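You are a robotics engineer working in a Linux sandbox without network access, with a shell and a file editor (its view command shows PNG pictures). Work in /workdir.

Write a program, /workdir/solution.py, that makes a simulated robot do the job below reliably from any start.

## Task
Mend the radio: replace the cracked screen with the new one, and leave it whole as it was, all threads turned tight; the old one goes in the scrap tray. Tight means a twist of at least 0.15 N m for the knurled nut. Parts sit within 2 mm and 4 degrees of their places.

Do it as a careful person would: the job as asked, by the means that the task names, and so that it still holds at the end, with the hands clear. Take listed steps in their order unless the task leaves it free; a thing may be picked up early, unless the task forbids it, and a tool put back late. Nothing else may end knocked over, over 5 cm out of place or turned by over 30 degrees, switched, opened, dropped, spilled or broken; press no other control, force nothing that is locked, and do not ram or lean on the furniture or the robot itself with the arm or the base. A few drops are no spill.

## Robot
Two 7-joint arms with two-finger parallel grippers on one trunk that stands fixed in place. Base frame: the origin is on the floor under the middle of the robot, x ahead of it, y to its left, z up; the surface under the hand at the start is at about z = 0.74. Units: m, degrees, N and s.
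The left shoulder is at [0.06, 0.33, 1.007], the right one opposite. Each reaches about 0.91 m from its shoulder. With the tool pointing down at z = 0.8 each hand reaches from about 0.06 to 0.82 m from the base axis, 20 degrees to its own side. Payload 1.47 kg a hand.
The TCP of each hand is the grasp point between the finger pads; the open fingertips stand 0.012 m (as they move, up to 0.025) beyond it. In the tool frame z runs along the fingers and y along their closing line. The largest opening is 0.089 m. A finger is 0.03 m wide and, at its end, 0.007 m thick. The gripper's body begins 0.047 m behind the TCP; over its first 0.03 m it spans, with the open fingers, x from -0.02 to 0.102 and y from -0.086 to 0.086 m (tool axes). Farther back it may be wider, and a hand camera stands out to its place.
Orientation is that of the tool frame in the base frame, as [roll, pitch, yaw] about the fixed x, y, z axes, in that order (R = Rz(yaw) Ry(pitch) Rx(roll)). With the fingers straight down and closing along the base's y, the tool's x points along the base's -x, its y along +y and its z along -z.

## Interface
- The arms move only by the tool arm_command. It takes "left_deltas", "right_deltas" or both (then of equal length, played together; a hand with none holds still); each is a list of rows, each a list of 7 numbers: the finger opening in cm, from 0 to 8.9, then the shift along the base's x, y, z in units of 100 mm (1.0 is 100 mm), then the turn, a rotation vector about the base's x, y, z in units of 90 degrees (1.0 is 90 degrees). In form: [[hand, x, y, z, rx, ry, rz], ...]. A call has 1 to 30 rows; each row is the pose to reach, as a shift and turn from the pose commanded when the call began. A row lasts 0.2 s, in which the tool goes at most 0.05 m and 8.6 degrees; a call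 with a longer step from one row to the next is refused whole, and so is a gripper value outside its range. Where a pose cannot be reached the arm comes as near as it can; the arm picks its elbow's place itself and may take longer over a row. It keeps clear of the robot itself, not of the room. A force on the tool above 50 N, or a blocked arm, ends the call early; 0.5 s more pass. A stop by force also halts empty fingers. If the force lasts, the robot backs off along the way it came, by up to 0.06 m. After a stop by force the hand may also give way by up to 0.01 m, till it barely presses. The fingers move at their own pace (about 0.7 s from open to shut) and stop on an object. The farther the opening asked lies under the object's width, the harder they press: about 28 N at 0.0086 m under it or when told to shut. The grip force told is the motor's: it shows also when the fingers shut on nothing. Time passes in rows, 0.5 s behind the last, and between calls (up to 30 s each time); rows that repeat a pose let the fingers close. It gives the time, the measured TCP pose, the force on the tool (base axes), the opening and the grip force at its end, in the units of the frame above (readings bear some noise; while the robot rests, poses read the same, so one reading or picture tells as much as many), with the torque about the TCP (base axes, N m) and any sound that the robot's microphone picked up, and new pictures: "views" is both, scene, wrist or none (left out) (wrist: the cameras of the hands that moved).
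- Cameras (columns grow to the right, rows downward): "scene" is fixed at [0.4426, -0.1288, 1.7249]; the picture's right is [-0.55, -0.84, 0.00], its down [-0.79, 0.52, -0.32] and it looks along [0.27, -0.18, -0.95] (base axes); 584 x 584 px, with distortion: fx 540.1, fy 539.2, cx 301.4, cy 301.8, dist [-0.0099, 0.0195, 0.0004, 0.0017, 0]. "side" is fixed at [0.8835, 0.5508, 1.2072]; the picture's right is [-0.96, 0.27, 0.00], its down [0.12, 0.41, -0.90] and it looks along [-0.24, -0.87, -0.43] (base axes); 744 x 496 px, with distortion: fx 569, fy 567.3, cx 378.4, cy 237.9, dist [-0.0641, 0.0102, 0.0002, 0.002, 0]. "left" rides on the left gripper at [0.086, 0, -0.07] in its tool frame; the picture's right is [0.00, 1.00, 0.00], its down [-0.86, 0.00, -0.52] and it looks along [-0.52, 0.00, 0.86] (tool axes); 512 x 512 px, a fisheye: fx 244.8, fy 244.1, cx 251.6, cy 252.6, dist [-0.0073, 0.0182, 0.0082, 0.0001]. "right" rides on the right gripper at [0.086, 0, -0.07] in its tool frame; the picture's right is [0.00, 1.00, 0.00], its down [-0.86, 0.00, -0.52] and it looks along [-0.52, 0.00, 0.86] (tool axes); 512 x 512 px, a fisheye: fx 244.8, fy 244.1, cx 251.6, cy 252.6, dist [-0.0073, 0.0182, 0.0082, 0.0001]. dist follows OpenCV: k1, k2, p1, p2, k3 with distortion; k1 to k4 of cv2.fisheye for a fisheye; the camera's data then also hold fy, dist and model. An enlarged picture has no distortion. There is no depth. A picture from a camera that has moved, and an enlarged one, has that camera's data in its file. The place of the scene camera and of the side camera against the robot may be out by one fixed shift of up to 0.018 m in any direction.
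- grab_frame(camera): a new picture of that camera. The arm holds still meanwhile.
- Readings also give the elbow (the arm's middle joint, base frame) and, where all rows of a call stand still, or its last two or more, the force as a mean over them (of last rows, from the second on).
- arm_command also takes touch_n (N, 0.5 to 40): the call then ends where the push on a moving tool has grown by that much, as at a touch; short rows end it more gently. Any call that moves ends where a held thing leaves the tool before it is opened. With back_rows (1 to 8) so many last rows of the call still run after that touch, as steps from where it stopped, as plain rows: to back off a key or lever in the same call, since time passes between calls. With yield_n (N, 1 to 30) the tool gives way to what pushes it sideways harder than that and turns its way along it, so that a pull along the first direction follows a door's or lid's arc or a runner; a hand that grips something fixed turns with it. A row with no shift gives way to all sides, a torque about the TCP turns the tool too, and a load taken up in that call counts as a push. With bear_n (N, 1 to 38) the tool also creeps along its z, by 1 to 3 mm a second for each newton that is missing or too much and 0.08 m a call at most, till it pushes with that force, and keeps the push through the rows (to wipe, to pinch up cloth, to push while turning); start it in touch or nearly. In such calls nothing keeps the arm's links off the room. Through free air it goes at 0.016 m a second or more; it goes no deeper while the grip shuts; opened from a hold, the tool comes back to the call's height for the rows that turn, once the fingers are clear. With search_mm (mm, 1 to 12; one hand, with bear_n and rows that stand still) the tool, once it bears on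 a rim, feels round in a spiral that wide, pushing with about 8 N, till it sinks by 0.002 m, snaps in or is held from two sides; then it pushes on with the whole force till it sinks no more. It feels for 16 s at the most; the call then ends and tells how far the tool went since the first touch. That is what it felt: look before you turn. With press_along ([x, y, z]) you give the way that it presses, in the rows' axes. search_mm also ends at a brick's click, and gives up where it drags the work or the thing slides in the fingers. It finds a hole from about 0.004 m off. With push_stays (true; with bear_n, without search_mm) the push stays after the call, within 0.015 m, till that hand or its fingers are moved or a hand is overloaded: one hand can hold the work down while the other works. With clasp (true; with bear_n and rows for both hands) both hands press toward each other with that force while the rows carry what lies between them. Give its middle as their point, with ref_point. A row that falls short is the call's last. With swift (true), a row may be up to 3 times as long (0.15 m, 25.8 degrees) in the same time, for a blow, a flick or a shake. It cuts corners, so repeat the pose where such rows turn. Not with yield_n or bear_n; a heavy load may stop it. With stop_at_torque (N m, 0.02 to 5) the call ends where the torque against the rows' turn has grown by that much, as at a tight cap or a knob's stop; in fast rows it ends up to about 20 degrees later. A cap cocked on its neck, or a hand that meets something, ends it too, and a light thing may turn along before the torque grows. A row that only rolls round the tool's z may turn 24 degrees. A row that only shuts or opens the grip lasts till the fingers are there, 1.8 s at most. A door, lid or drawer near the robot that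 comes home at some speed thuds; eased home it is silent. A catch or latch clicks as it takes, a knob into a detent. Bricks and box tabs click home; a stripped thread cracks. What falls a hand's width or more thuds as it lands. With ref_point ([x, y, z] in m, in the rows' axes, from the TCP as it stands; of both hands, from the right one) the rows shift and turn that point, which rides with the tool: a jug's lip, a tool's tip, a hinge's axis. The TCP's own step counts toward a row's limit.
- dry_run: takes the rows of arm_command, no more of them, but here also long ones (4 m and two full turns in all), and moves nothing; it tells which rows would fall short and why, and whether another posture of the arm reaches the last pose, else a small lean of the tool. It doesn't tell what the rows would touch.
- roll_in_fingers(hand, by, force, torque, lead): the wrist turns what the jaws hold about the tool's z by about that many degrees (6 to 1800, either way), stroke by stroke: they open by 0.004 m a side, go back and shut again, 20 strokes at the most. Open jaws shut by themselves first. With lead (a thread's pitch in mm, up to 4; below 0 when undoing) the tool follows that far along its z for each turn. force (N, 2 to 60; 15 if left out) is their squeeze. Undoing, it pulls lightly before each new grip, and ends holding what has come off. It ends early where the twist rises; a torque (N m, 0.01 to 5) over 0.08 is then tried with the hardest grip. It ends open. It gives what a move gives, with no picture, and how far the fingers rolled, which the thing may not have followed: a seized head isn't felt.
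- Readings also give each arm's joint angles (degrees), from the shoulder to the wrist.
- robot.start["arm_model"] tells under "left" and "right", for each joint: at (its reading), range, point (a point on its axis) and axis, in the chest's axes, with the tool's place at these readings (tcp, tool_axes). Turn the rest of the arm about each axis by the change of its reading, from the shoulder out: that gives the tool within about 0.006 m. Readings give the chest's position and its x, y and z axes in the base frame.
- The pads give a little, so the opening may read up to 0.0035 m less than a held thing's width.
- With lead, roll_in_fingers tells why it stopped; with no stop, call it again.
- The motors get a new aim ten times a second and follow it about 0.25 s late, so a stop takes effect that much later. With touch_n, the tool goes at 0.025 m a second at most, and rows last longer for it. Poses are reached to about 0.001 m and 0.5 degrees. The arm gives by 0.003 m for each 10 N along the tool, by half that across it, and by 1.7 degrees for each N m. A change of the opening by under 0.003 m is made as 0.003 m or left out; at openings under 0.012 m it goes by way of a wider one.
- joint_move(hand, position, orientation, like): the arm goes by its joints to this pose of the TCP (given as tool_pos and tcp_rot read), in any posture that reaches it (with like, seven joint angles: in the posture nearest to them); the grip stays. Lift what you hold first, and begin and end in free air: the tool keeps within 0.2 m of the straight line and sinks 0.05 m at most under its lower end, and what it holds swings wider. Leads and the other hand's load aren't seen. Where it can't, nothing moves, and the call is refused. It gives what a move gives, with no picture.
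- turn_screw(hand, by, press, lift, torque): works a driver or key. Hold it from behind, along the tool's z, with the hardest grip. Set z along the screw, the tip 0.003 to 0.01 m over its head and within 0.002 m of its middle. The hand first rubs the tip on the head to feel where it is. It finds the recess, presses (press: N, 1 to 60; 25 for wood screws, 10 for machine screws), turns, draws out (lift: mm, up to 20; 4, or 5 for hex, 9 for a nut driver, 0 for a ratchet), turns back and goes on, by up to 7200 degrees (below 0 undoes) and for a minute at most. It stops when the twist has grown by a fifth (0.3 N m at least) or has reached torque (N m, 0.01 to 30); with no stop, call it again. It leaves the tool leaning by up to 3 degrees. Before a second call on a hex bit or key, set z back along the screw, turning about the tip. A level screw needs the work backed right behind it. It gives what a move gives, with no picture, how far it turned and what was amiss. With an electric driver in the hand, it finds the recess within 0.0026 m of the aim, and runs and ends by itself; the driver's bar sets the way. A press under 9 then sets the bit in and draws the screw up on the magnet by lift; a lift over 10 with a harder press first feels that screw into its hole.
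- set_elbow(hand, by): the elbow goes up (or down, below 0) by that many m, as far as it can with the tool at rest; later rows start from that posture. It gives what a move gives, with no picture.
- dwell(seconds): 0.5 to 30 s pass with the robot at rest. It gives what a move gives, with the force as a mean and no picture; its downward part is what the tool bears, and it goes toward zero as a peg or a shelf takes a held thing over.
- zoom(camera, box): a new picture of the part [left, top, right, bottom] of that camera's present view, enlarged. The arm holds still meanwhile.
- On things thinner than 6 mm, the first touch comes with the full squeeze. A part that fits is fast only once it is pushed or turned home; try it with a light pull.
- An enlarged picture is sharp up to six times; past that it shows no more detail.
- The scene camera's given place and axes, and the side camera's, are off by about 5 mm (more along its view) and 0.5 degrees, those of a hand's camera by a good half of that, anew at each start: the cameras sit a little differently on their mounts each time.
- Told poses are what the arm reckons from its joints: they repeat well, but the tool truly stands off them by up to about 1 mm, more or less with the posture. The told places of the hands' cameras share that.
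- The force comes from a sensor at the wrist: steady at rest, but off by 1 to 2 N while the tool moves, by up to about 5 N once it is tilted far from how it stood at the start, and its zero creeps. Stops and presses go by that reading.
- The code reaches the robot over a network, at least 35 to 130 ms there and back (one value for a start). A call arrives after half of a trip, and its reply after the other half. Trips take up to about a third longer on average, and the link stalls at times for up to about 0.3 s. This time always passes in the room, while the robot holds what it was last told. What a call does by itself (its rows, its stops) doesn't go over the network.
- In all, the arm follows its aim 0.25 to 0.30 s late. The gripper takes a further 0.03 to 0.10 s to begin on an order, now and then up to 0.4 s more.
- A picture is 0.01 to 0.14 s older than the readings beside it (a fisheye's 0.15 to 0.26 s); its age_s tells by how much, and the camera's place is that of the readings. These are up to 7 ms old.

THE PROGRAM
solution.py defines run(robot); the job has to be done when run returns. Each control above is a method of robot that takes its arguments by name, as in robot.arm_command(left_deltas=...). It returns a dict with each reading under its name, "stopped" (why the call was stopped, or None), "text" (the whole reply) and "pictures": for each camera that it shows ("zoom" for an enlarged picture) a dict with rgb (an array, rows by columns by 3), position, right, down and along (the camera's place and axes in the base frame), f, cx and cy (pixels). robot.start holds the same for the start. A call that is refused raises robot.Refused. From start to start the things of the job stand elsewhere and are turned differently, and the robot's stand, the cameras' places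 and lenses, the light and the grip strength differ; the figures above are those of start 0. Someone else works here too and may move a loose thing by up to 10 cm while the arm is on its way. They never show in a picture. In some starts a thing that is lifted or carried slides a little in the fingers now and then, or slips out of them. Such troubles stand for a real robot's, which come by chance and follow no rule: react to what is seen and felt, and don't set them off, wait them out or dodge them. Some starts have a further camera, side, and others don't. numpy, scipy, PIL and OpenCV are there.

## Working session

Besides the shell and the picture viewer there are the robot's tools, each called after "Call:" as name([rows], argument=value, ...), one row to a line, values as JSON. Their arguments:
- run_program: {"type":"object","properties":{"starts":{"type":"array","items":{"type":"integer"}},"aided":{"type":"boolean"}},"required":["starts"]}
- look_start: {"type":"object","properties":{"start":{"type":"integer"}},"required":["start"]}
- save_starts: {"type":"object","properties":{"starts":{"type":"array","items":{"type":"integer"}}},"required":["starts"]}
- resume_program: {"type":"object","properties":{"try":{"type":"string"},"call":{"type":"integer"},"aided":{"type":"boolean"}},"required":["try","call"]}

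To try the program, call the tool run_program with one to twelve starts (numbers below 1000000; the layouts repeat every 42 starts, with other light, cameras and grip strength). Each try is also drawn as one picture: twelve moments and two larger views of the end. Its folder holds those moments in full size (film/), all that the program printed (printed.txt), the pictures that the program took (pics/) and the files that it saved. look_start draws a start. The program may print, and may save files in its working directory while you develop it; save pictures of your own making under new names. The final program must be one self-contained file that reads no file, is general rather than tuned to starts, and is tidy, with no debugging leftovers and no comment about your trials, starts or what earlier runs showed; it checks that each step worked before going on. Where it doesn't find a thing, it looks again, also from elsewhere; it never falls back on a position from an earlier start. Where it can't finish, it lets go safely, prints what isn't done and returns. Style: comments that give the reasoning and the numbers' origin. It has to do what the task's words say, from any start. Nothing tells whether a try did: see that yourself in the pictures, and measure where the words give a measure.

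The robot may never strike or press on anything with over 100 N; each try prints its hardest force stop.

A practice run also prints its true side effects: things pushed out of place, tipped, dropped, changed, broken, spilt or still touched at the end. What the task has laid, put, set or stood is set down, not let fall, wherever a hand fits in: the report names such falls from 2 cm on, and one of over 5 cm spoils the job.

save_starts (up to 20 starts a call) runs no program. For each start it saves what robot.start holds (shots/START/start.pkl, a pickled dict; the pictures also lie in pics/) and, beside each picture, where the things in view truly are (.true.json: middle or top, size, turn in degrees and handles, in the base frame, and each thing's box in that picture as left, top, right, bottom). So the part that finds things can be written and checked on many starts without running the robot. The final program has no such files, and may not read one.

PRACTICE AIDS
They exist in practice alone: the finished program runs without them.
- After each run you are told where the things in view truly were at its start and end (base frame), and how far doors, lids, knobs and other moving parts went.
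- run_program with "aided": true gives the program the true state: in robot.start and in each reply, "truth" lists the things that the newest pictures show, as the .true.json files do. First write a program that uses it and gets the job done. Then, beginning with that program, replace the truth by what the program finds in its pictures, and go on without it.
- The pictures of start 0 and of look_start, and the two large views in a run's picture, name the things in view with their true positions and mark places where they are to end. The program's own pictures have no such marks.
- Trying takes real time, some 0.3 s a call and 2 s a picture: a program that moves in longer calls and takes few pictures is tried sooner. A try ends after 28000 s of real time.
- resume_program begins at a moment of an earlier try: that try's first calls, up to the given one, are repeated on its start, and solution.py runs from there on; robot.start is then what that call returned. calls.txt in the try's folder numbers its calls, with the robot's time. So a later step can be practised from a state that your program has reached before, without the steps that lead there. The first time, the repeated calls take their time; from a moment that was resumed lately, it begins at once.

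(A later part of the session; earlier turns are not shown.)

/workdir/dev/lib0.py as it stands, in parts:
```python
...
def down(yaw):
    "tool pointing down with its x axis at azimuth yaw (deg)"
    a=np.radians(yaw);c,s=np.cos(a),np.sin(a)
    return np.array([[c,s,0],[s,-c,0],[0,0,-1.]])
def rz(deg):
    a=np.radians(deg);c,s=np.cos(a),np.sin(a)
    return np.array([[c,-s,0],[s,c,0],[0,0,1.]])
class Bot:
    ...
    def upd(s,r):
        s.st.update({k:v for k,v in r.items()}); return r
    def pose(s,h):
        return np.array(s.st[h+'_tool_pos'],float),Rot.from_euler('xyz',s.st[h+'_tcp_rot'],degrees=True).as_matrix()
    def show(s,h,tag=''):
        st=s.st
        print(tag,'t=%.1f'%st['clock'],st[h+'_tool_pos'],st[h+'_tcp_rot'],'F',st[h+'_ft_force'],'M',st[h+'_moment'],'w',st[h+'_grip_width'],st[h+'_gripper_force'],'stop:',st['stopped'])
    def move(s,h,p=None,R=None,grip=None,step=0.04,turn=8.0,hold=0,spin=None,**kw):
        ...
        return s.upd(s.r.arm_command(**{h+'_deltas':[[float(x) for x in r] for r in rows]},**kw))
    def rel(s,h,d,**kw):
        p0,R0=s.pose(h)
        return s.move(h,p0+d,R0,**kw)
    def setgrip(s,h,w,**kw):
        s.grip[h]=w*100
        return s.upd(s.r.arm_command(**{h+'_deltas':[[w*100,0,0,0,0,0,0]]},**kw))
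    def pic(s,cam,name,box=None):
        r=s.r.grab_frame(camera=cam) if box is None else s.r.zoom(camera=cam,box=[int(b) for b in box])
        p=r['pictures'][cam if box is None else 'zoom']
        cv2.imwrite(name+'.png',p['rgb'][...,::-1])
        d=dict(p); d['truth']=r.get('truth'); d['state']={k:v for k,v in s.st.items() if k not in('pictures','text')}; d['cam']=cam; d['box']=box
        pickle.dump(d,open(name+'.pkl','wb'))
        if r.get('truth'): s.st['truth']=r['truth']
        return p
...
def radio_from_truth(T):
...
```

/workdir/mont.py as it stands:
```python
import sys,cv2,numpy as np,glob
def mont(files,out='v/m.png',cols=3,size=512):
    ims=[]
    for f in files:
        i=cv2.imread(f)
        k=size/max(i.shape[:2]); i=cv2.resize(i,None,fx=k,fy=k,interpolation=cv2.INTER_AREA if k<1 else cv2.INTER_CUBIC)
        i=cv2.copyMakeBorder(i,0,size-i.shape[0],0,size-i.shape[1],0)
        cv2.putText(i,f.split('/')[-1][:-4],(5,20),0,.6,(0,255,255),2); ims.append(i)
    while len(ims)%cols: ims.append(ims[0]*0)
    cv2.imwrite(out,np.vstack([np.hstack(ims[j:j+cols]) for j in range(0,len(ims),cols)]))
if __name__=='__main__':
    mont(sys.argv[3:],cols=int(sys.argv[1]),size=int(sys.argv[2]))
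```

View /workdir/v/m.png

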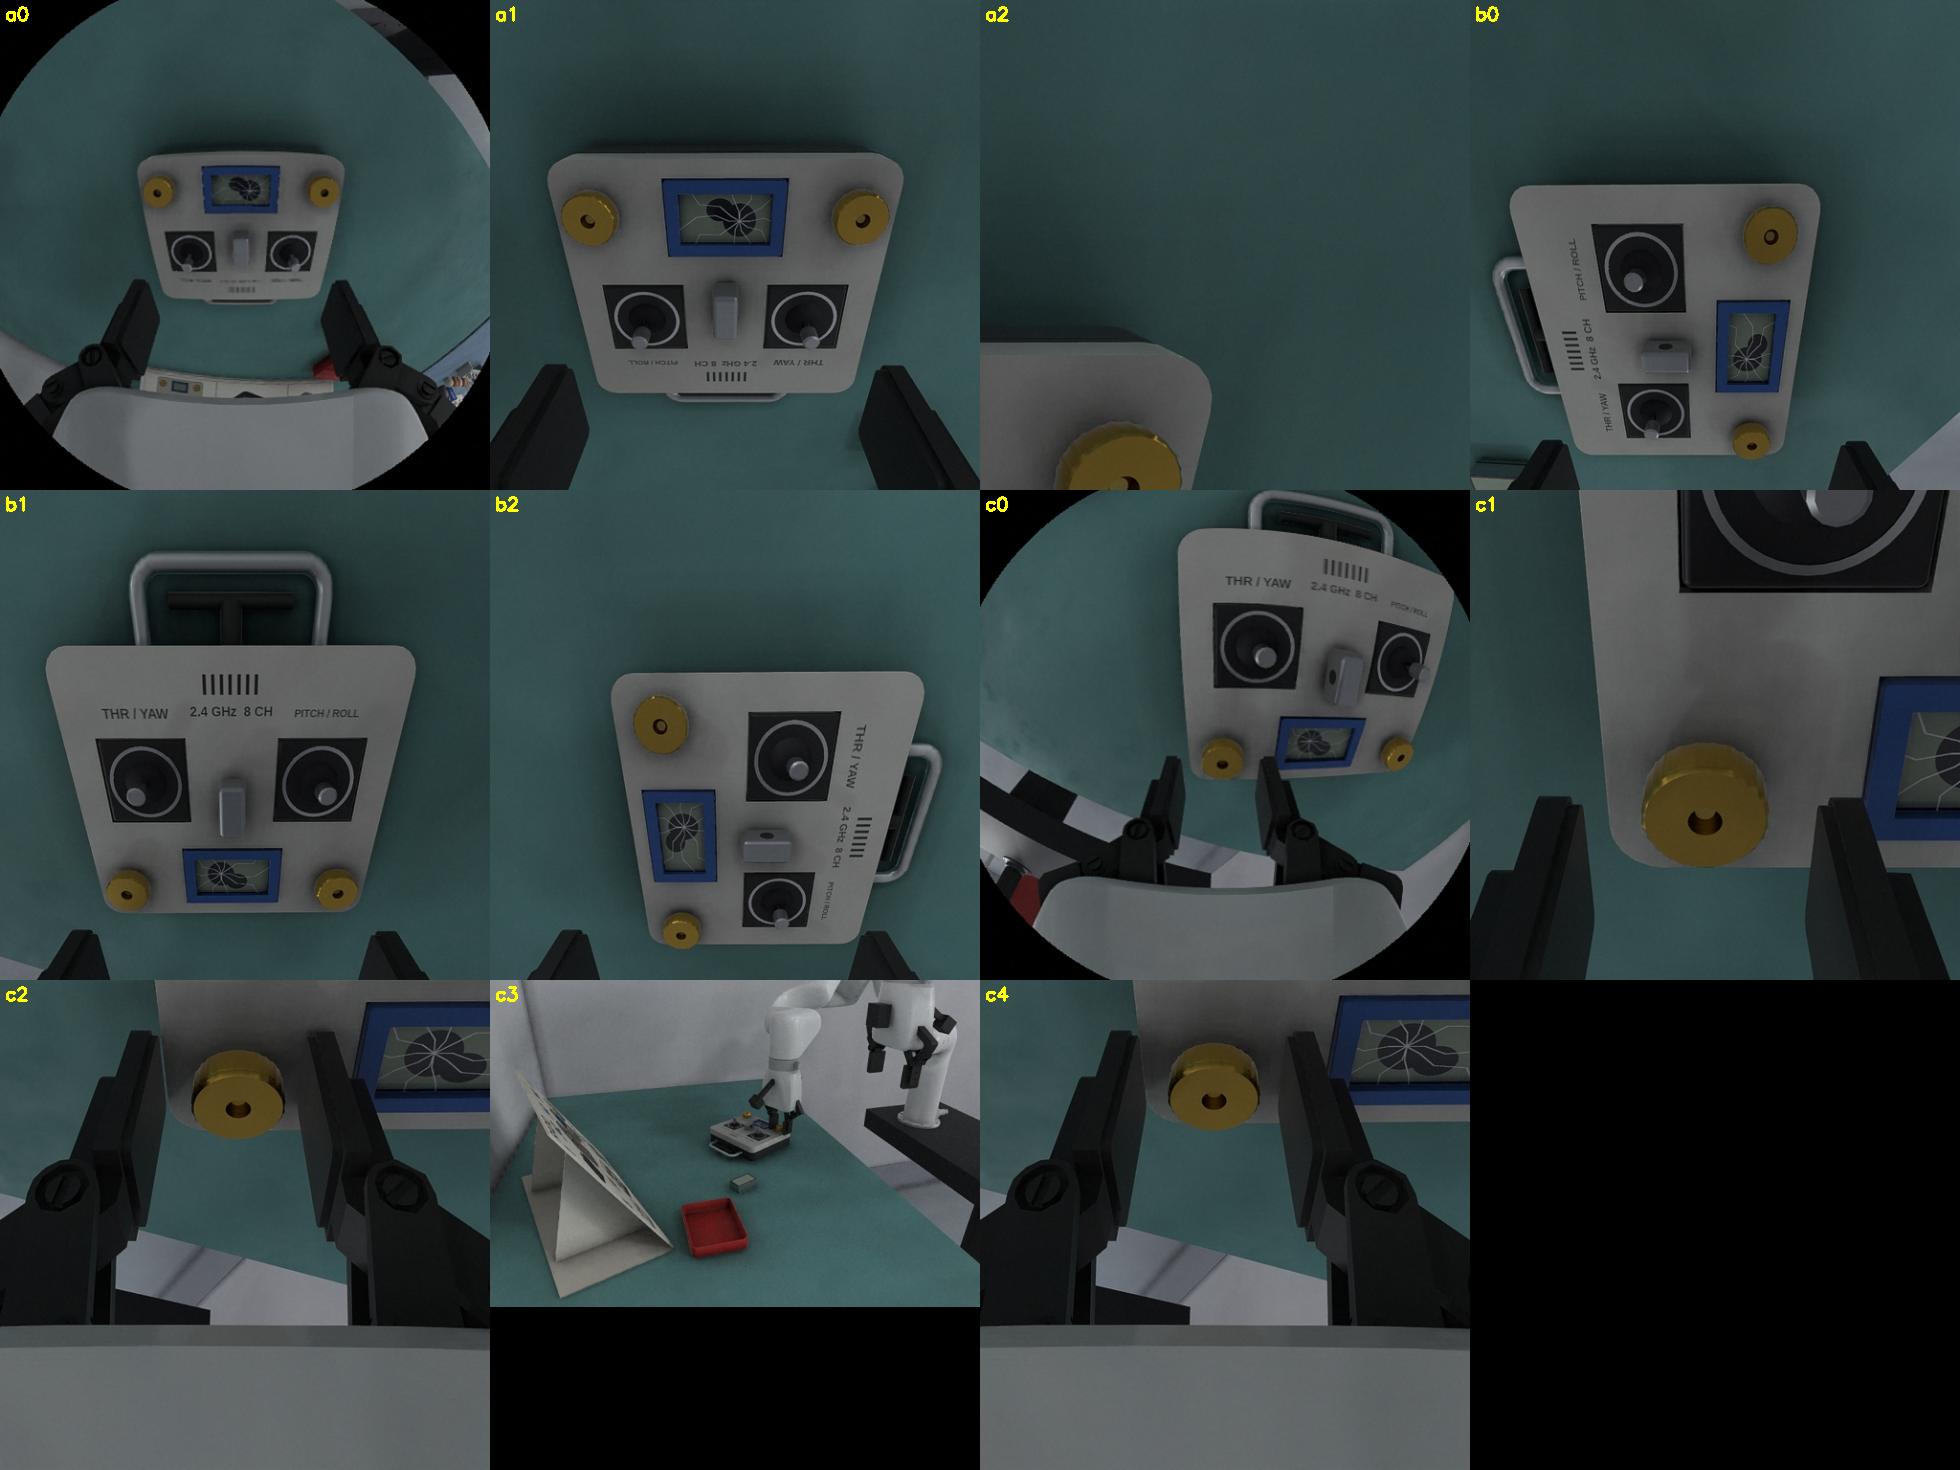

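```bash
cd /workdir; cat > dev/e2.py <<'E'
def run(robot):
    b=Bot(robot); h='right'
    c,yaw=radio_from_truth(robot.start['truth']); R=rz(yaw)
    n=c+R@[-.064,-.05,0]
    b.move(h,n+[0,0,.15],down(yaw+90),spin=-153,grip=0.04)
    tgt=n+[0,0,.09]; print('target',tgt,yaw+90)
    for k in range(5):
        b.move(h,tgt,down(yaw+90)); b.show(h,'corr'); 
    tgt=n+[0,0,.070]; print('target',tgt,yaw+90)
    for k in range(4):
        b.move(h,tgt,down(yaw+90),step=.01); b.show(h,'corr'); 
    b.setgrip(h,0.02); b.show(h,'grip')
    b.pic(h,'a0',[176,220,336,380])
    for k in range(8):
        r=b.upd(robot.roll_in_fingers(hand=h,by=-360,force=30,torque=1.0,lead=-1.0)); b.show(h,'roll'); print(r['text'].split('chest axes')[1], [k for k in r if k not in robot.start])
        b.pic(h,'b%d'%k,[176,220,336,380])
        print([ (t['name'],t['centre'],t['yaw']) for t in b.st['truth'] if t['name'] in('knurled nut','radio body')])
        if b.st[h+'_gripper_force']>3: break
E
cat dev/lib0.py dev/e2.py > solution.py
```

```text
(no output)
```

Call:
run_program(starts=[0], aided=true)

```text
start 0: the program ran to its end; ended at 16 s after 14 calls; force stops 0; side effects: none; picture: runs/007_start0/film.png
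truly, at the start (base frame, m): radio body middle [0.633, -0.318, 0.773], turned -63.0 degrees; new screen middle [0.694, -0.12, 0.749], turned -157.0 degrees; screen frame middle [0.574, -0.348, 0.775], turned -63.0 degrees; face plate middle [0.615, -0.327, 0.783], turned -63.0 degrees; knurled nut middle [0.541, -0.293, 0.789], turned -63.0 degrees; knurled nut middle [0.6, -0.407, 0.789], turned -63.0 degrees; cracked screen middle [0.574, -0.348, 0.77], turned -63.0 degrees; scrap top [0.789, 0.009, 0.744], turned -90.0 degrees; scrap tray middle [0.789, 0.009, 0.752], turned -90.0 degrees
truly, at the end (base frame, m): radio body middle [0.633, -0.318, 0.773], turned -63.0 degrees; new screen middle [0.694, -0.12, 0.749], turned -157.0 degrees; screen frame middle [0.574, -0.348, 0.775], turned -63.0 degrees; face plate middle [0.615, -0.327, 0.783], turned -63.0 degrees; knurled nut middle [0.541, -0.293, 0.789], turned -63.0 degrees; knurled nut middle [0.6, -0.407, 0.789], turned -63.0 degrees; cracked screen middle [0.574, -0.348, 0.77], turned -63.0 degrees; scrap top [0.789, 0.009, 0.744], turned -90.0 degrees; scrap tray middle [0.789, 0.009, 0.752], turned -90.0 degrees
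target [ 0.5414 -0.2928  0.83  ] 27.0
corr t=5.0 [0.4913, -0.3865, 0.9672] [179.9, 0.1, 120.3] F [0.0, 0.1, 0.0] M [-0.02, 0.0, 0.0] w 0.0396 0.1 stop: None
corr t=5.8 [0.4913, -0.3865, 0.9672] [179.9, 0.1, 120.3] F [0.1, 0.2, -0.1] M [-0.03, 0.01, 0.0] w 0.0396 0.1 stop: None
corr t=6.7 [0.4913, -0.3865, 0.9672] [179.9, 0.1, 120.3] F [0.2, 0.1, -0.1] M [-0.02, 0.02, 0.0] w 0.0396 0.1 stop: None
corr t=7.5 [0.4913, -0.3865, 0.9672] [179.9, 0.1, 120.3] F [0.2, 0.1, -0.1] M [-0.02, 0.02, 0.0] w 0.0396 0.2 stop: None
corr t=8.4 [0.4913, -0.3865, 0.9672] [179.9, 0.1, 120.3] F [0.1, 0.1, -0.1] M [-0.03, 0.02, 0.0] w 0.0396 0.0 stop: None
target [ 0.5414 -0.2928  0.81  ] 27.0
corr t=9.3 [0.4913, -0.3865, 0.9672] [179.9, 0.1, 120.3] F [0.1, 0.1, 0.0] M [-0.02, 0.02, 0.0] w 0.0396 0.0 stop: None
corr t=10.2 [0.4913, -0.3865, 0.9672] [179.9, 0.1, 120.3] F [0.1, 0.1, -0.1] M [-0.03, 0.01, 0.0] w 0.0396 0.1 stop: None
corr t=11.0 [0.4913, -0.3865, 0.9672] [179.9, 0.1, 120.3] F [0.1, 0.1, -0.1] M [-0.02, 0.02, 0.0] w 0.0396 0.1 stop: None
corr t=11.9 [0.4913, -0.3865, 0.9672] [179.9, 0.1, 120.3] F [0.0, 0.1, -0.1] M [-0.03, 0.0, 0.0] w 0.0396 0.1 stop: None
grip t=12.9 [0.4907, -0.3875, 0.9674] [179.9, 0.1, 120.3] F [0.1, 0.2, -0.2] M [-0.04, 0.01, 0.0] w 0.0196 0.0 stop: None
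roll t=15.5 [0.4907, -0.3874, 0.9674] [179.9, 0.1, 120.3] F [0.0, 0.3, -0.1] M [-0.04, -0.01, 0.0] w 0.0 22.6 stop: the jaws are shut, and hold nothing
: [[1.0, 0.0, 0.0], [0.0, 1.0, 0.0], [0.0, 0.0, 1.0]]
fingers rolled: 0.0
strokes: 0
stopped: the jaws are shut, and hold nothing ['left_mean force', 'right_mean force', 'fingers rolled', 'strokes']
[('radio body', [0.633, -0.318, 0.773], -63.0), ('knurled nut', [0.541, -0.293, 0.789], -63.0), ('knurled nut', [0.6, -0.407, 0.789], -63.0)]
```

```bash
cd /workdir; d=$(ls -d runs/* | tail -1); cat $d/printed.txt; cat $d/calls.txt | tail -20
```

```text
target [ 0.5414 -0.2928  0.83  ] 27.0
corr t=5.0 [0.4913, -0.3865, 0.9672] [179.9, 0.1, 120.3] F [0.0, 0.1, 0.0] M [-0.02, 0.0, 0.0] w 0.0396 0.1 stop: None
corr t=5.8 [0.4913, -0.3865, 0.9672] [179.9, 0.1, 120.3] F [0.1, 0.2, -0.1] M [-0.03, 0.01, 0.0] w 0.0396 0.1 stop: None
corr t=6.7 [0.4913, -0.3865, 0.9672] [179.9, 0.1, 120.3] F [0.2, 0.1, -0.1] M [-0.02, 0.02, 0.0] w 0.0396 0.1 stop: None
corr t=7.5 [0.4913, -0.3865, 0.9672] [179.9, 0.1, 120.3] F [0.2, 0.1, -0.1] M [-0.02, 0.02, 0.0] w 0.0396 0.2 stop: None
corr t=8.4 [0.4913, -0.3865, 0.9672] [179.9, 0.1, 120.3] F [0.1, 0.1, -0.1] M [-0.03, 0.02, 0.0] w 0.0396 0.0 stop: None
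target [ 0.5414 -0.2928  0.81  ] 27.0
corr t=9.3 [0.4913, -0.3865, 0.9672] [179.9, 0.1, 120.3] F [0.1, 0.1, 0.0] M [-0.02, 0.02, 0.0] w 0.0396 0.0 stop: None
corr t=10.2 [0.4913, -0.3865, 0.9672] [179.9, 0.1, 120.3] F [0.1, 0.1, -0.1] M [-0.03, 0.01, 0.0] w 0.0396 0.1 stop: None
corr t=11.0 [0.4913, -0.3865, 0.9672] [179.9, 0.1, 120.3] F [0.1, 0.1, -0.1] M [-0.02, 0.02, 0.0] w 0.0396 0.1 stop: None
corr t=11.9 [0.4913, -0.3865, 0.9672] [179.9, 0.1, 120.3] F [0.0, 0.1, -0.1] M [-0.03, 0.0, 0.0] w 0.0396 0.1 stop: None
grip t=12.9 [0.4907, -0.3875, 0.9674] [179.9, 0.1, 120.3] F [0.1, 0.2, -0.2] M [-0.04, 0.01, 0.0] w 0.0196 0.0 stop: None
roll t=15.5 [0.4907, -0.3874, 0.9674] [179.9, 0.1, 120.3] F [0.0, 0.3, -0.1] M [-0.04, -0.01, 0.0] w 0.0 22.6 stop: the jaws are shut, and hold nothing
: [[1.0, 0.0, 0.0], [0.0, 1.0, 0.0], [0.0, 0.0, 1.0]]
fingers rolled: 0.0
strokes: 0
stopped: the jaws are shut, and hold nothing ['left_mean force', 'right_mean force', 'fingers rolled', 'strokes']
[('radio body', [0.633, -0.318, 0.773], -63.0), ('knurled nut', [0.541, -0.293, 0.789], -63.0), ('knurled nut', [0.6, -0.407, 0.789], -63.0)]
1 3.3 s arm_command
2 5.0 s arm_command
3 5.8 s arm_command
4 6.7 s arm_command
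5 7.5 s arm_command
6 8.4 s arm_command
7 9.3 s arm_command
8 10.2 s arm_command
9 11.0 s arm_command
10 11.9 s arm_command
11 12.9 s arm_command
12 13.0 s zoom
13 15.5 s roll_in_fingers
14 15.6 s zoom
```

```bash
cd /workdir; python3 - <<'E'
s=open('dev/lib0.py').read()
s=s.replace("""    def rel(s,h,d,**kw):""","""    def go(s,h,p,yaw,**kw):
        p0,R0=s.pose(h); sh=np.array([.06,.33 if h=='left' else -.33])
        az=lambda q:np.degrees(np.arctan2(q[1]-sh[1],q[0]-sh[0]))
        y0=np.degrees(np.arctan2(R0[1,0],R0[0,0])); d=(yaw-y0+180)%360-180
        sg=1 if h=='left' else -1
        j=s.st[h+'_joint angles'][6]+sg*(d-(az(p)-az(p0)))
        if abs(j)>180: d-=sg*np.sign(j)*360
        if abs(d)>150: return s.move(h,p,down(yaw),spin=d,**kw)
        return s.move(h,p,down(yaw),**kw)
    def rel(s,h,d,**kw):""")
open('dev/lib0.py','w').write(s)
s=open('dev/e2.py').read()
s=s.replace("b.move(h,n+[0,0,.15],down(yaw+90),spin=-153,grip=0.04)","b.go(h,n+[0,0,.15],yaw+90,grip=0.04)")
open('dev/e2.py','w').write(s)
E
cat dev/lib0.py dev/e2.py > solution.py
```

```text
(no output)
```

Call:
run_program(starts=[0], aided=true)

```text
start 0: the program ran to its end; ended at 250 s after 26 calls; force stops 0; side effects: rr nut0 is still touched; picture: runs/008_start0/film.png
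truly, at the start (base frame, m): radio body middle [0.633, -0.318, 0.773], turned -63.0 degrees; new screen middle [0.694, -0.12, 0.749], turned -157.0 degrees; screen frame middle [0.574, -0.348, 0.775], turned -63.0 degrees; face plate middle [0.615, -0.327, 0.783], turned -63.0 degrees; knurled nut middle [0.541, -0.293, 0.789], turned -63.0 degrees; knurled nut middle [0.6, -0.407, 0.789], turned -63.0 degrees; cracked screen middle [0.574, -0.348, 0.77], turned -63.0 degrees; scrap top [0.789, 0.009, 0.744], turned -90.0 degrees; scrap tray middle [0.789, 0.009, 0.752], turned -90.0 degrees
truly, at the end (base frame, m): radio body middle [0.629, -0.317, 0.773], turned -62.0 degrees; new screen middle [0.694, -0.12, 0.749], turned -157.0 degrees; screen frame middle [0.571, -0.347, 0.775], turned -62.0 degrees; face plate middle [0.612, -0.326, 0.783], turned -62.0 degrees; knurled nut middle [0.538, -0.293, 0.801], turned 108.0 degrees; knurled nut middle [0.598, -0.406, 0.789], turned -62.0 degrees; cracked screen middle [0.571, -0.347, 0.77], turned -62.0 degrees; scrap top [0.789, 0.009, 0.744], turned -90.0 degrees; scrap tray middle [0.789, 0.009, 0.752], turned -90.0 degrees
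w 0.0377 0.1 stop: None
: [[1.0, 0.0, 0.0], [0.0, 1.0, 0.0], [0.0, 0.0, 1.0]]
fingers rolled: -360.0
strokes: 4 ['left_mean force', 'right_mean force', 'fingers rolled', 'strokes']
[('radio body', [0.631, -0.318, 0.773], -62.0), ('knurled nut', [0.54, -0.294, 0.791], -63.0), ('knurled nut', [0.6, -0.407, 0.789], -62.0)]
roll t=127.5 [0.5397, -0.2943, 0.8119] [-178.8, 0.5, 27.0] F [0.3, 0.3, 0.0] M [-0.05, 0.04, 0.0] w 0.0377 0.0 stop: None
: [[1.0, 0.0, 0.0], [0.0, 1.0, 0.0], [0.0, 0.0, 1.0]]
fingers rolled: -360.0
strokes: 4 ['left_mean force', 'right_mean force', 'fingers rolled', 'strokes']
[('radio body', [0.631, -0.318, 0.773], -62.0), ('knurled nut', [0.539, -0.294, 0.792], -63.0), ('knurled nut', [0.599, -0.407, 0.789], -62.0)]
roll t=165.3 [0.5392, -0.2948, 0.8131] [-178.1, 0.4, 27.3] F [0.3, 0.1, 0.0] M [-0.02, 0.04, 0.01] w 0.0381 0.0 stop: None
: [[1.0, 0.0, 0.0], [0.0, 1.0, 0.0], [0.0, 0.0, 1.0]]
fingers rolled: -360.0
strokes: 4 ['left_mean force', 'right_mean force', 'fingers rolled', 'strokes']
[('radio body', [0.631, -0.318, 0.773], -62.0), ('knurled nut', [0.539, -0.294, 0.793], -63.0), ('knurled nut', [0.599, -0.407, 0.789], -62.0)]
roll t=203.3 [0.5387, -0.2947, 0.8141] [-177.6, 0.1, 27.3] F [0.3, 0.2, -0.1] M [-0.04, 0.05, 0.01] w 0.0381 0.0 stop: None
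: [[1.0, 0.0, 0.0], [0.0, 1.0, 0.0], [0.0, 0.0, 1.0]]
fingers rolled: -360.0
strokes: 4 ['left_mean force', 'right_mean force', 'fingers rolled', 'strokes']
[('radio body', [0.63, -0.317, 0.773], -62.0), ('knurled nut', [0.538, -0.294, 0.794], -63.0), ('knurled nut', [0.599, -0.407, 0.789], -62.0)]
roll t=241.2 [0.5388, -0.2934, 0.8152] [-177.0, 0.1, 27.3] F [0.6, 0.3, -0.1] M [-0.04, 0.09, 0.0] w 0.0381 0.1 stop: None
: [[1.0, 0.0, 0.0], [0.0, 1.0, 0.0], [0.0, 0.0, 1.0]]
fingers rolled: -360.0
strokes: 4 ['left_mean force', 'right_mean force', 'fingers rolled', 'strokes']
[('radio body', [0.629, -0.317, 0.773], -62.0), ('knurled nut', [0.538, -0.293, 0.795], -62.0), ('knurled nut', [0.598, -0.406, 0.789], -62.0)]
roll t=250.3 [0.5385, -0.2941, 0.8212] [177.1, -0.7, -162.8] F [0.4, 0.2, -0.1] M [-0.04, 0.05, 0.01] w 0.0252 27.7 stop: it has come off its thread and is still held
: [[1.0, 0.0, 0.0], [0.0, 1.0, 0.0], [0.0, 0.0, 1.0]]
fingers rolled: -170.0
strokes: 2
stopped: it has come off its thread and is still held ['fingers rolled', 'strokes']
[('radio body', [0.629, -0.317, 0.773], -62.0), ('knurled nut', [0.538, -0.293, 0.801], 108.0), ('knurled nut', [0.598, -0.406, 0.789], -62.0)]
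```

```bash
cd /workdir; d=$(ls -d runs/* | tail -1); head -c 2900 $d/printed.txt; python3 mont.py 4 400 $d/[ab]?.png
```

```text
target [ 0.5414 -0.2928  0.83  ] 27.0
corr t=6.9 [0.5414, -0.2922, 0.8301] [179.9, -0.3, 27.3] F [0.2, 0.2, 0.4] M [-0.03, 0.03, 0.0] w 0.0396 0.0 stop: None
corr t=7.8 [0.5403, -0.2933, 0.8298] [179.9, -0.3, 26.7] F [0.1, 0.3, 0.2] M [-0.04, 0.02, 0.0] w 0.0396 0.1 stop: None
corr t=8.7 [0.542, -0.2928, 0.8299] [-179.9, 0.4, 26.7] F [0.2, 0.0, 0.0] M [0.0, 0.03, -0.01] w 0.0396 0.0 stop: None
corr t=9.5 [0.5419, -0.2927, 0.8297] [179.9, -0.3, 27.5] F [0.2, 0.1, -0.1] M [0.0, 0.02, 0.01] w 0.0396 0.0 stop: None
corr t=10.4 [0.5403, -0.2933, 0.8297] [-179.9, 0.4, 26.9] F [-0.1, 0.1, -0.3] M [0.0, -0.01, 0.0] w 0.0396 0.1 stop: None
target [ 0.5414 -0.2928  0.81  ] 27.0
corr t=11.5 [0.5422, -0.2922, 0.8109] [179.9, -0.3, 26.9] F [0.1, 0.1, 0.0] M [0.0, 0.01, 0.01] w 0.0396 0.0 stop: None
corr t=12.4 [0.5414, -0.2932, 0.8093] [-179.9, 0.4, 26.9] F [0.1, 0.3, -0.2] M [-0.05, 0.01, 0.0] w 0.0396 0.1 stop: None
corr t=13.2 [0.5416, -0.293, 0.8111] [179.8, -0.4, 27.0] F [-0.1, 0.2, 0.1] M [-0.04, -0.01, 0.01] w 0.0396 0.0 stop: None
corr t=14.1 [0.5403, -0.2925, 0.8091] [-179.9, 0.4, 26.9] F [0.0, 0.0, -0.2] M [0.01, 0.0, 0.01] w 0.0396 0.1 stop: None
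grip t=15.2 [0.5409, -0.293, 0.8092] [180.0, 0.5, 26.9] F [-1.4, -2.0, 0.5] M [-0.05, 0.02, -0.01] w 0.0248 13.2 stop: None
roll t=52.7 [0.5407, -0.2942, 0.8102] [-179.5, 0.2, 26.8] F [-0.1, 0.4, 0.0] M [-0.07, -0.03, 0.0] w 0.0377 0.1 stop: None
: [[1.0, 0.0, 0.0], [0.0, 1.0, 0.0], [0.0, 0.0, 1.0]]
fingers rolled: -360.0
strokes: 4 ['left_mean force', 'right_mean force', 'fingers rolled', 'strokes']
[('radio body', [0.632, -0.318, 0.773], -62.0), ('knurled nut', [0.541, -0.294, 0.79], -63.0), ('knurled nut', [0.6, -0.407, 0.789], -62.0)]
roll t=89.7 [0.5406, -0.2939, 0.8111] [-179.1, 0.5, 26.8] F [0.1, 0.3, 0.0] M [-0.04, 0.02, 0.01] w 0.0377 0.1 stop: None
: [[1.0, 0.0, 0.0], [0.0, 1.0, 0.0], [0.0, 0.0, 1.0]]
fingers rolled: -360.0
strokes: 4 ['left_mean force', 'right_mean force', 'fingers rolled', 'strokes']
[('radio body', [0.631, -0.318, 0.773], -62.0), ('knurled nut', [0.54, -0.294, 0.791], -63.0), ('knurled nut', [0.6, -0.407, 0.789], -62.0)]
roll t=127.5 [0.5397, -0.2943, 0.8119] [-178.8, 0.5, 27.0] F [0.3, 0.3, 0.0] M [-0.05, 0.04, 0.0] w 0.0377 0.0 stop: None
: [[1.0, 0.0, 0.0], [0.0, 1.0, 0.0], [0.0, 0.0, 1.0]]
fingers rolled: -360.0
strokes: 4 ['left_mean force', 'right_mean force', 'fingers rolled', 'strokes']
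[('radio body', [0.631, -0.318, 0.773], -62.0), ('knurled nut', [0.539, -0.294, 0.792], -63.0), ('knurled nut', [0.599, -0.407, 0.789], -62.0)]
roll t=165.3 [0.5392, -0.2948, 0.8131] [-178.1, 0.4, 27.3] F [0.3, 0.1, 0.0] M [-0.02, 0.04, 0.01] w 0.0381 0.0 stop: None
: [[1.0, 0.0, 0.0], [0.0, 1.0, 0.0], [0.0, 0.0, 1.0]]
fingers rolled: -360.0
strokes: 4 ['left_mean force', 'right_mean force', 'fingers rolled', 'strokes']
[('radio body', [0.631, -0.318, 0.773], -62.0), ('knurled nut', [0.53
```

View /workdir/v/m.png

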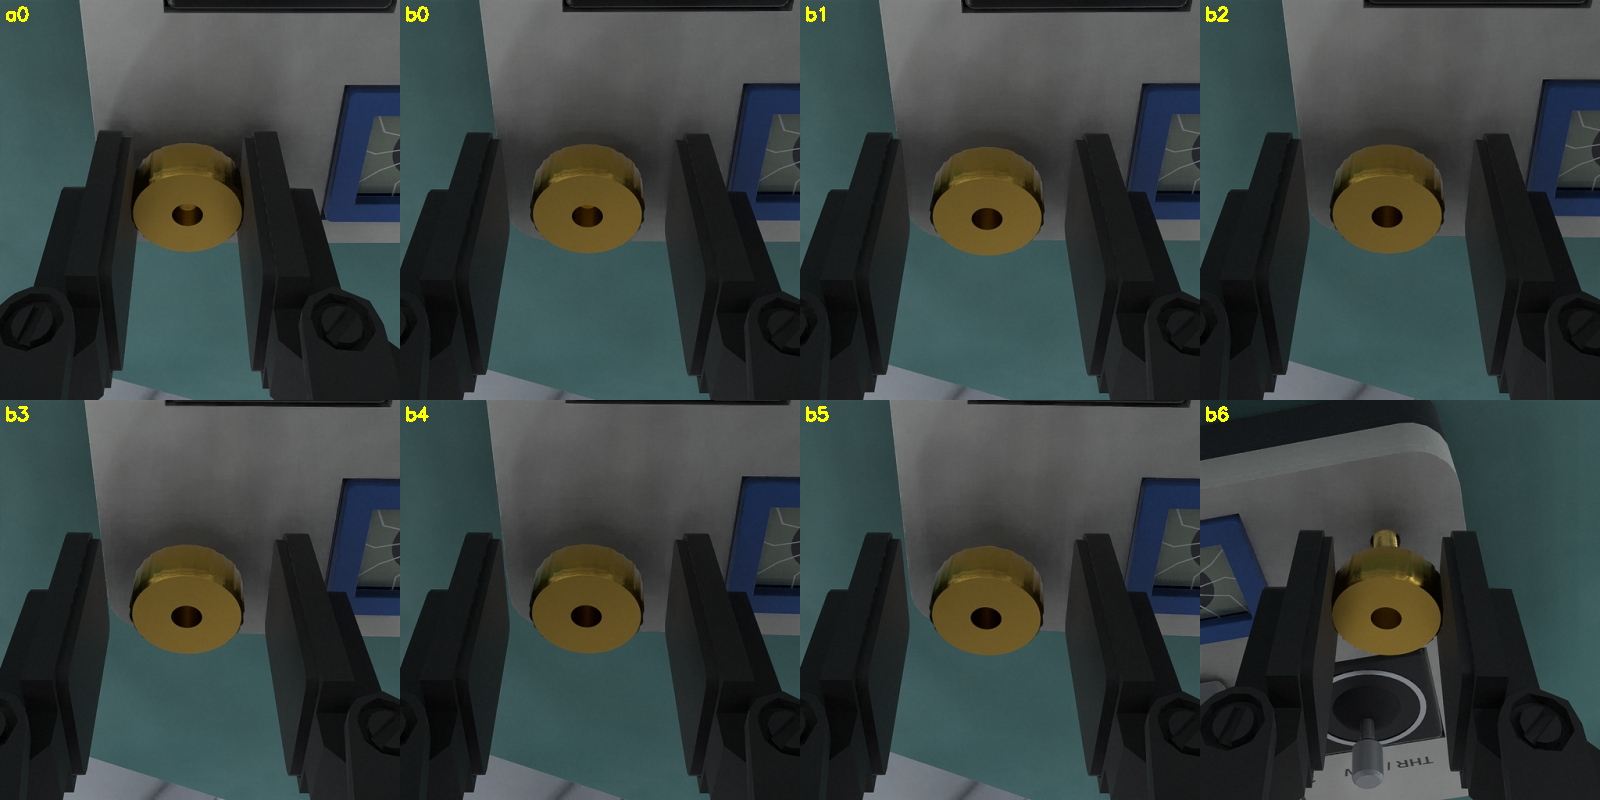

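```bash
cd /workdir; ls -l --time-style=full-iso runs/008_start0 | head -30; cat > dev/e3.py <<'E'
def run(robot):
    b=Bot(robot); h='right'
    c,yaw=radio_from_truth(robot.start['truth']); R=rz(yaw)
    n=c+R@[-.064,-.05,0]
    b.go(h,n+[0,0,.15],yaw+90,grip=0.04)
    def step(d,rv=(0,0,0),tag='',n=1,hold=0):
        p0,R0=b.pose(h)
        rows=[[b.grip[h],*[float(x)/100*(i+1)/n for x in d],*[float(x)/90*(i+1)/n for x in rv]] for i in range(n)]
        b.upd(robot.arm_command(right_deltas=rows+rows[-1:]*hold))
        p1,R1=b.pose(h)
        print(tag,d,rv,'->',np.round((p1-p0)*1000,1),np.round(Rot.from_matrix(R1@R0.T).as_rotvec(degrees=True),1),b.st['right_joint angles'])
    step((0,0,0)); step((0,0,0),hold=5)
    for k in range(6): step((.2,0,0))
    for k in range(8): step((-.2,0,0))
    for k in range(4): step((0,.3,0))
    for k in range(5): step((0,-.3,0))
    for k in range(3): step((2,0,0))
    for k in range(3): step((-2,0,0))
    for k in range(4): step((0,0,-5))
    for k in range(2): step((0,0,5))
    for k in range(4): step((0,0,-5),n=5)
    for k in range(3): step((.3,0,-3),n=2)
    for k in range(3): step((0,-.3,-3),n=2)
    for k in range(3): step((0,0,-3),(0,.3,0),n=2)
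    b.upd(robot.dwell(seconds=3)); b.show(h)
E
cat dev/lib0.py dev/e3.py > solution.py
```

```text
total 9260
-rw-r--r-- 1 agent agent 792099 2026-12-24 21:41:27.777696446 +0000 a0.pkl
-rw-r--r-- 1 agent agent 293149 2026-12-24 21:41:27.774603426 +0000 a0.png
-rw-r--r-- 1 agent agent 792137 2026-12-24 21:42:20.364889989 +0000 b0.pkl
-rw-r--r-- 1 agent agent 286648 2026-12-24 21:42:20.362605644 +0000 b0.png
-rw-r--r-- 1 agent agent 792137 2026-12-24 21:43:12.533043453 +0000 b1.pkl
-rw-r--r-- 1 agent agent 288295 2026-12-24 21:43:12.530607845 +0000 b1.png
-rw-r--r-- 1 agent agent 792137 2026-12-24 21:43:52.744829034 +0000 b2.pkl
-rw-r--r-- 1 agent agent 286703 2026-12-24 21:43:52.742609541 +0000 b2.png
-rw-r--r-- 1 agent agent 792137 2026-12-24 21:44:38.574413304 +0000 b3.pkl
-rw-r--r-- 1 agent agent 289387 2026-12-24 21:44:38.570611474 +0000 b3.png
-rw-r--r-- 1 agent agent 792137 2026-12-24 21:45:22.648943039 +0000 b4.pkl
-rw-r--r-- 1 agent agent 285499 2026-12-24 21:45:22.646613333 +0000 b4.png
-rw-r--r-- 1 agent agent 792137 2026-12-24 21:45:58.290152891 +0000 b5.pkl
-rw-r--r-- 1 agent agent 288210 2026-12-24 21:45:58.286614836 +0000 b5.png
-rw-r--r-- 1 agent agent 792183 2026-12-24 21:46:08.738381644 +0000 b6.pkl
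-rw-r--r-- 1 agent agent 304109 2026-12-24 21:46:08.734615277 +0000 b6.png
-rw-r--r-- 1 agent agent    540 1970-01-01 00:00:00.000000000 +0000 calls.txt
drwxr-xr-x 2 agent agent   4096 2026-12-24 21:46:25.978616004 +0000 film
-rw-r--r-- 1 agent agent 759001 1970-01-01 00:00:00.000000000 +0000 film.png
drwxr-xr-x 2 agent agent   4096 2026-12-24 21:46:08.719205631 +0000 pics
-rw-r--r-- 1 agent agent   4306 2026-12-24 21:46:08.738381644 +0000 printed.txt
-rw-r--r-- 1 agent agent   5173 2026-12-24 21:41:15.166986106 +0000 solution.py
```

Call:
run_program(starts=[0], aided=true)

```text
start 0: the program ran to its end; ended at 59 s after 52 calls; force stops 0; side effects: none; picture: runs/009_start0/film.png
truly, at the start (base frame, m): radio body middle [0.633, -0.318, 0.773], turned -63.0 degrees; new screen middle [0.694, -0.12, 0.749], turned -157.0 degrees; screen frame middle [0.574, -0.348, 0.775], turned -63.0 degrees; face plate middle [0.615, -0.327, 0.783], turned -63.0 degrees; knurled nut middle [0.541, -0.293, 0.789], turned -63.0 degrees; knurled nut middle [0.6, -0.407, 0.789], turned -63.0 degrees; cracked screen middle [0.574, -0.348, 0.77], turned -63.0 degrees; scrap top [0.789, 0.009, 0.744], turned -90.0 degrees; scrap tray middle [0.789, 0.009, 0.752], turned -90.0 degrees
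truly, at the end (base frame, m): radio body middle [0.633, -0.318, 0.773], turned -63.0 degrees; new screen middle [0.694, -0.12, 0.749], turned -157.0 degrees; screen frame middle [0.574, -0.348, 0.775], turned -63.0 degrees; face plate middle [0.615, -0.327, 0.783], turned -63.0 degrees; knurled nut middle [0.541, -0.293, 0.789], turned -63.0 degrees; knurled nut middle [0.6, -0.407, 0.789], turned -63.0 degrees; cracked screen middle [0.574, -0.348, 0.77], turned -63.0 degrees; scrap top [0.789, 0.009, 0.744], turned -90.0 degrees; scrap tray middle [0.789, 0.009, 0.752], turned -90.0 degrees
.1, 57.2, 119.4, -15.8, 53.6, -10.9]
 (2, 0, 0) (0, 0, 0) -> [ 1.3  0.2 -0.1] [0. 0. 0.] [-49.7, 15.5, 57.0, 119.0, -16.1, 53.7, -10.7]
 (-2, 0, 0) (0, 0, 0) -> [-1.7  0.1 -0.1] [-0.   0.1  0. ] [-50.0, 15.1, 57.2, 119.5, -15.8, 53.6, -11.0]
 (-2, 0, 0) (0, 0, 0) -> [-2.4  0.4  0. ] [0. 0. 0.] [-50.4, 14.5, 57.5, 120.0, -15.2, 53.3, -11.3]
 (-2, 0, 0) (0, 0, 0) -> [-1.6 -0.3  0.2] [ 0.  -0.1 -0. ] [-50.6, 14.1, 57.6, 120.4, -14.9, 53.2, -11.5]
 (0, 0, -5) (0, 0, 0) -> [ 0.6  0.2 -5.3] [-0.   0.1  0. ] [-50.1, 14.8, 57.1, 120.6, -15.7, 52.5, -11.0]
 (0, 0, -5) (0, 0, 0) -> [-0.9  0.2 -5.4] [0. 0. 0.] [-49.7, 15.3, 56.7, 121.1, -16.3, 51.8, -10.4]
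 (0, 0, -5) (0, 0, 0) -> [ 0.1  0.1 -5.5] [0. 0. 0.] [-49.2, 16.0, 56.1, 121.3, -17.1, 51.2, -9.9]
 (0, 0, -5) (0, 0, 0) -> [ 0.3  0.5 -3.9] [ 0.  -0.1 -0. ] [-48.8, 16.5, 55.7, 121.6, -17.7, 50.5, -9.5]
 (0, 0, 5) (0, 0, 0) -> [ 0.4 -0.9  4.8] [0. 0. 0.] [-49.1, 15.9, 56.0, 121.2, -17.0, 51.2, -10.0]
 (0, 0, 5) (0, 0, 0) -> [-0.5  0.4  5. ] [-0.1 -0.   0. ] [-49.5, 15.2, 56.5, 121.1, -16.2, 51.7, -10.6]
 (0, 0, -5) (0, 0, 0) -> [-0.3  0.1 -4.8] [ 0.   0.1 -0. ] [-49.1, 15.8, 56.0, 121.3, -16.8, 51.2, -10.1]
 (0, 0, -5) (0, 0, 0) -> [ 0.4  0.  -5.4] [0. 0. 0.] [-48.5, 16.5, 55.4, 121.6, -17.6, 50.5, -9.5]
 (0, 0, -5) (0, 0, 0) -> [ 0.  -0.3 -5.5] [0. 0. 0.] [-48.0, 17.2, 54.8, 121.8, -18.4, 49.9, -9.0]
 (0, 0, -5) (0, 0, 0) -> [ 0.2 -0.2 -4.4] [0. 0. 0.] [-47.6, 17.7, 54.4, 122.0, -19.1, 49.3, -8.6]
 (0.3, 0, -3) (0, 0, 0) -> [-0.2  0.2 -3. ] [0. 0. 0.] [-47.3, 18.1, 54.0, 122.2, -19.5, 48.9, -8.3]
 (0.3, 0, -3) (0, 0, 0) -> [ 0.1  0.1 -3. ] [0. 0. 0.] [-48.4, 19.2, 55.3, 122.2, -21.0, 48.8, -7.2]
 (0.3, 0, -3) (0, 0, 0) -> [ 0.3  0.1 -3.2] [0. 0. 0.] [-48.0, 19.6, 54.8, 122.3, -21.5, 48.4, -6.9]
 (0, -0.3, -3) (0, 0, 0) -> [ 0.3 -0.2 -3.3] [0. 0. 0.] [-47.7, 20.0, 54.4, 122.4, -22.0, 48.1, -6.5]
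 (0, -0.3, -3) (0, 0, 0) -> [-0.1 -0.1 -2.1] [0. 0. 0.] [-47.4, 20.3, 54.2, 122.5, -22.3, 47.8, -6.3]
 (0, -0.3, -3) (0, 0, 0) -> [ 0.4 -1.3 -3.3] [0. 0. 0.] [-47.2, 20.8, 53.7, 122.5, -22.9, 47.4, -6.1]
 (0, 0, -3) (0, 0.3, 0) -> [-0.6  0.8 -3.5] [0. 0. 0.] [-46.8, 21.1, 53.3, 122.8, -23.3, 47.0, -5.8]
 (0, 0, -3) (0, 0.3, 0) -> [ 0.1  0.  -3.2] [0. 0. 0.] [-46.5, 21.5, 52.9, 122.8, -23.7, 46.6, -5.4]
 (0, 0, -3) (0, 0.3, 0) -> [ 0.1 -0.5 -2.3] [-0.1  0.6 -0. ] [-45.8, 22.3, 52.3, 122.2, -24.2, 47.4, -5.1]
 t=59.0 [0.5418, -0.2942, 0.8331] [-179.7, 0.9, 26.8] F [0.1, 0.4, 0.0] M [-0.07, 0.01, 0.0] w 0.0396 0.0 stop: None
```

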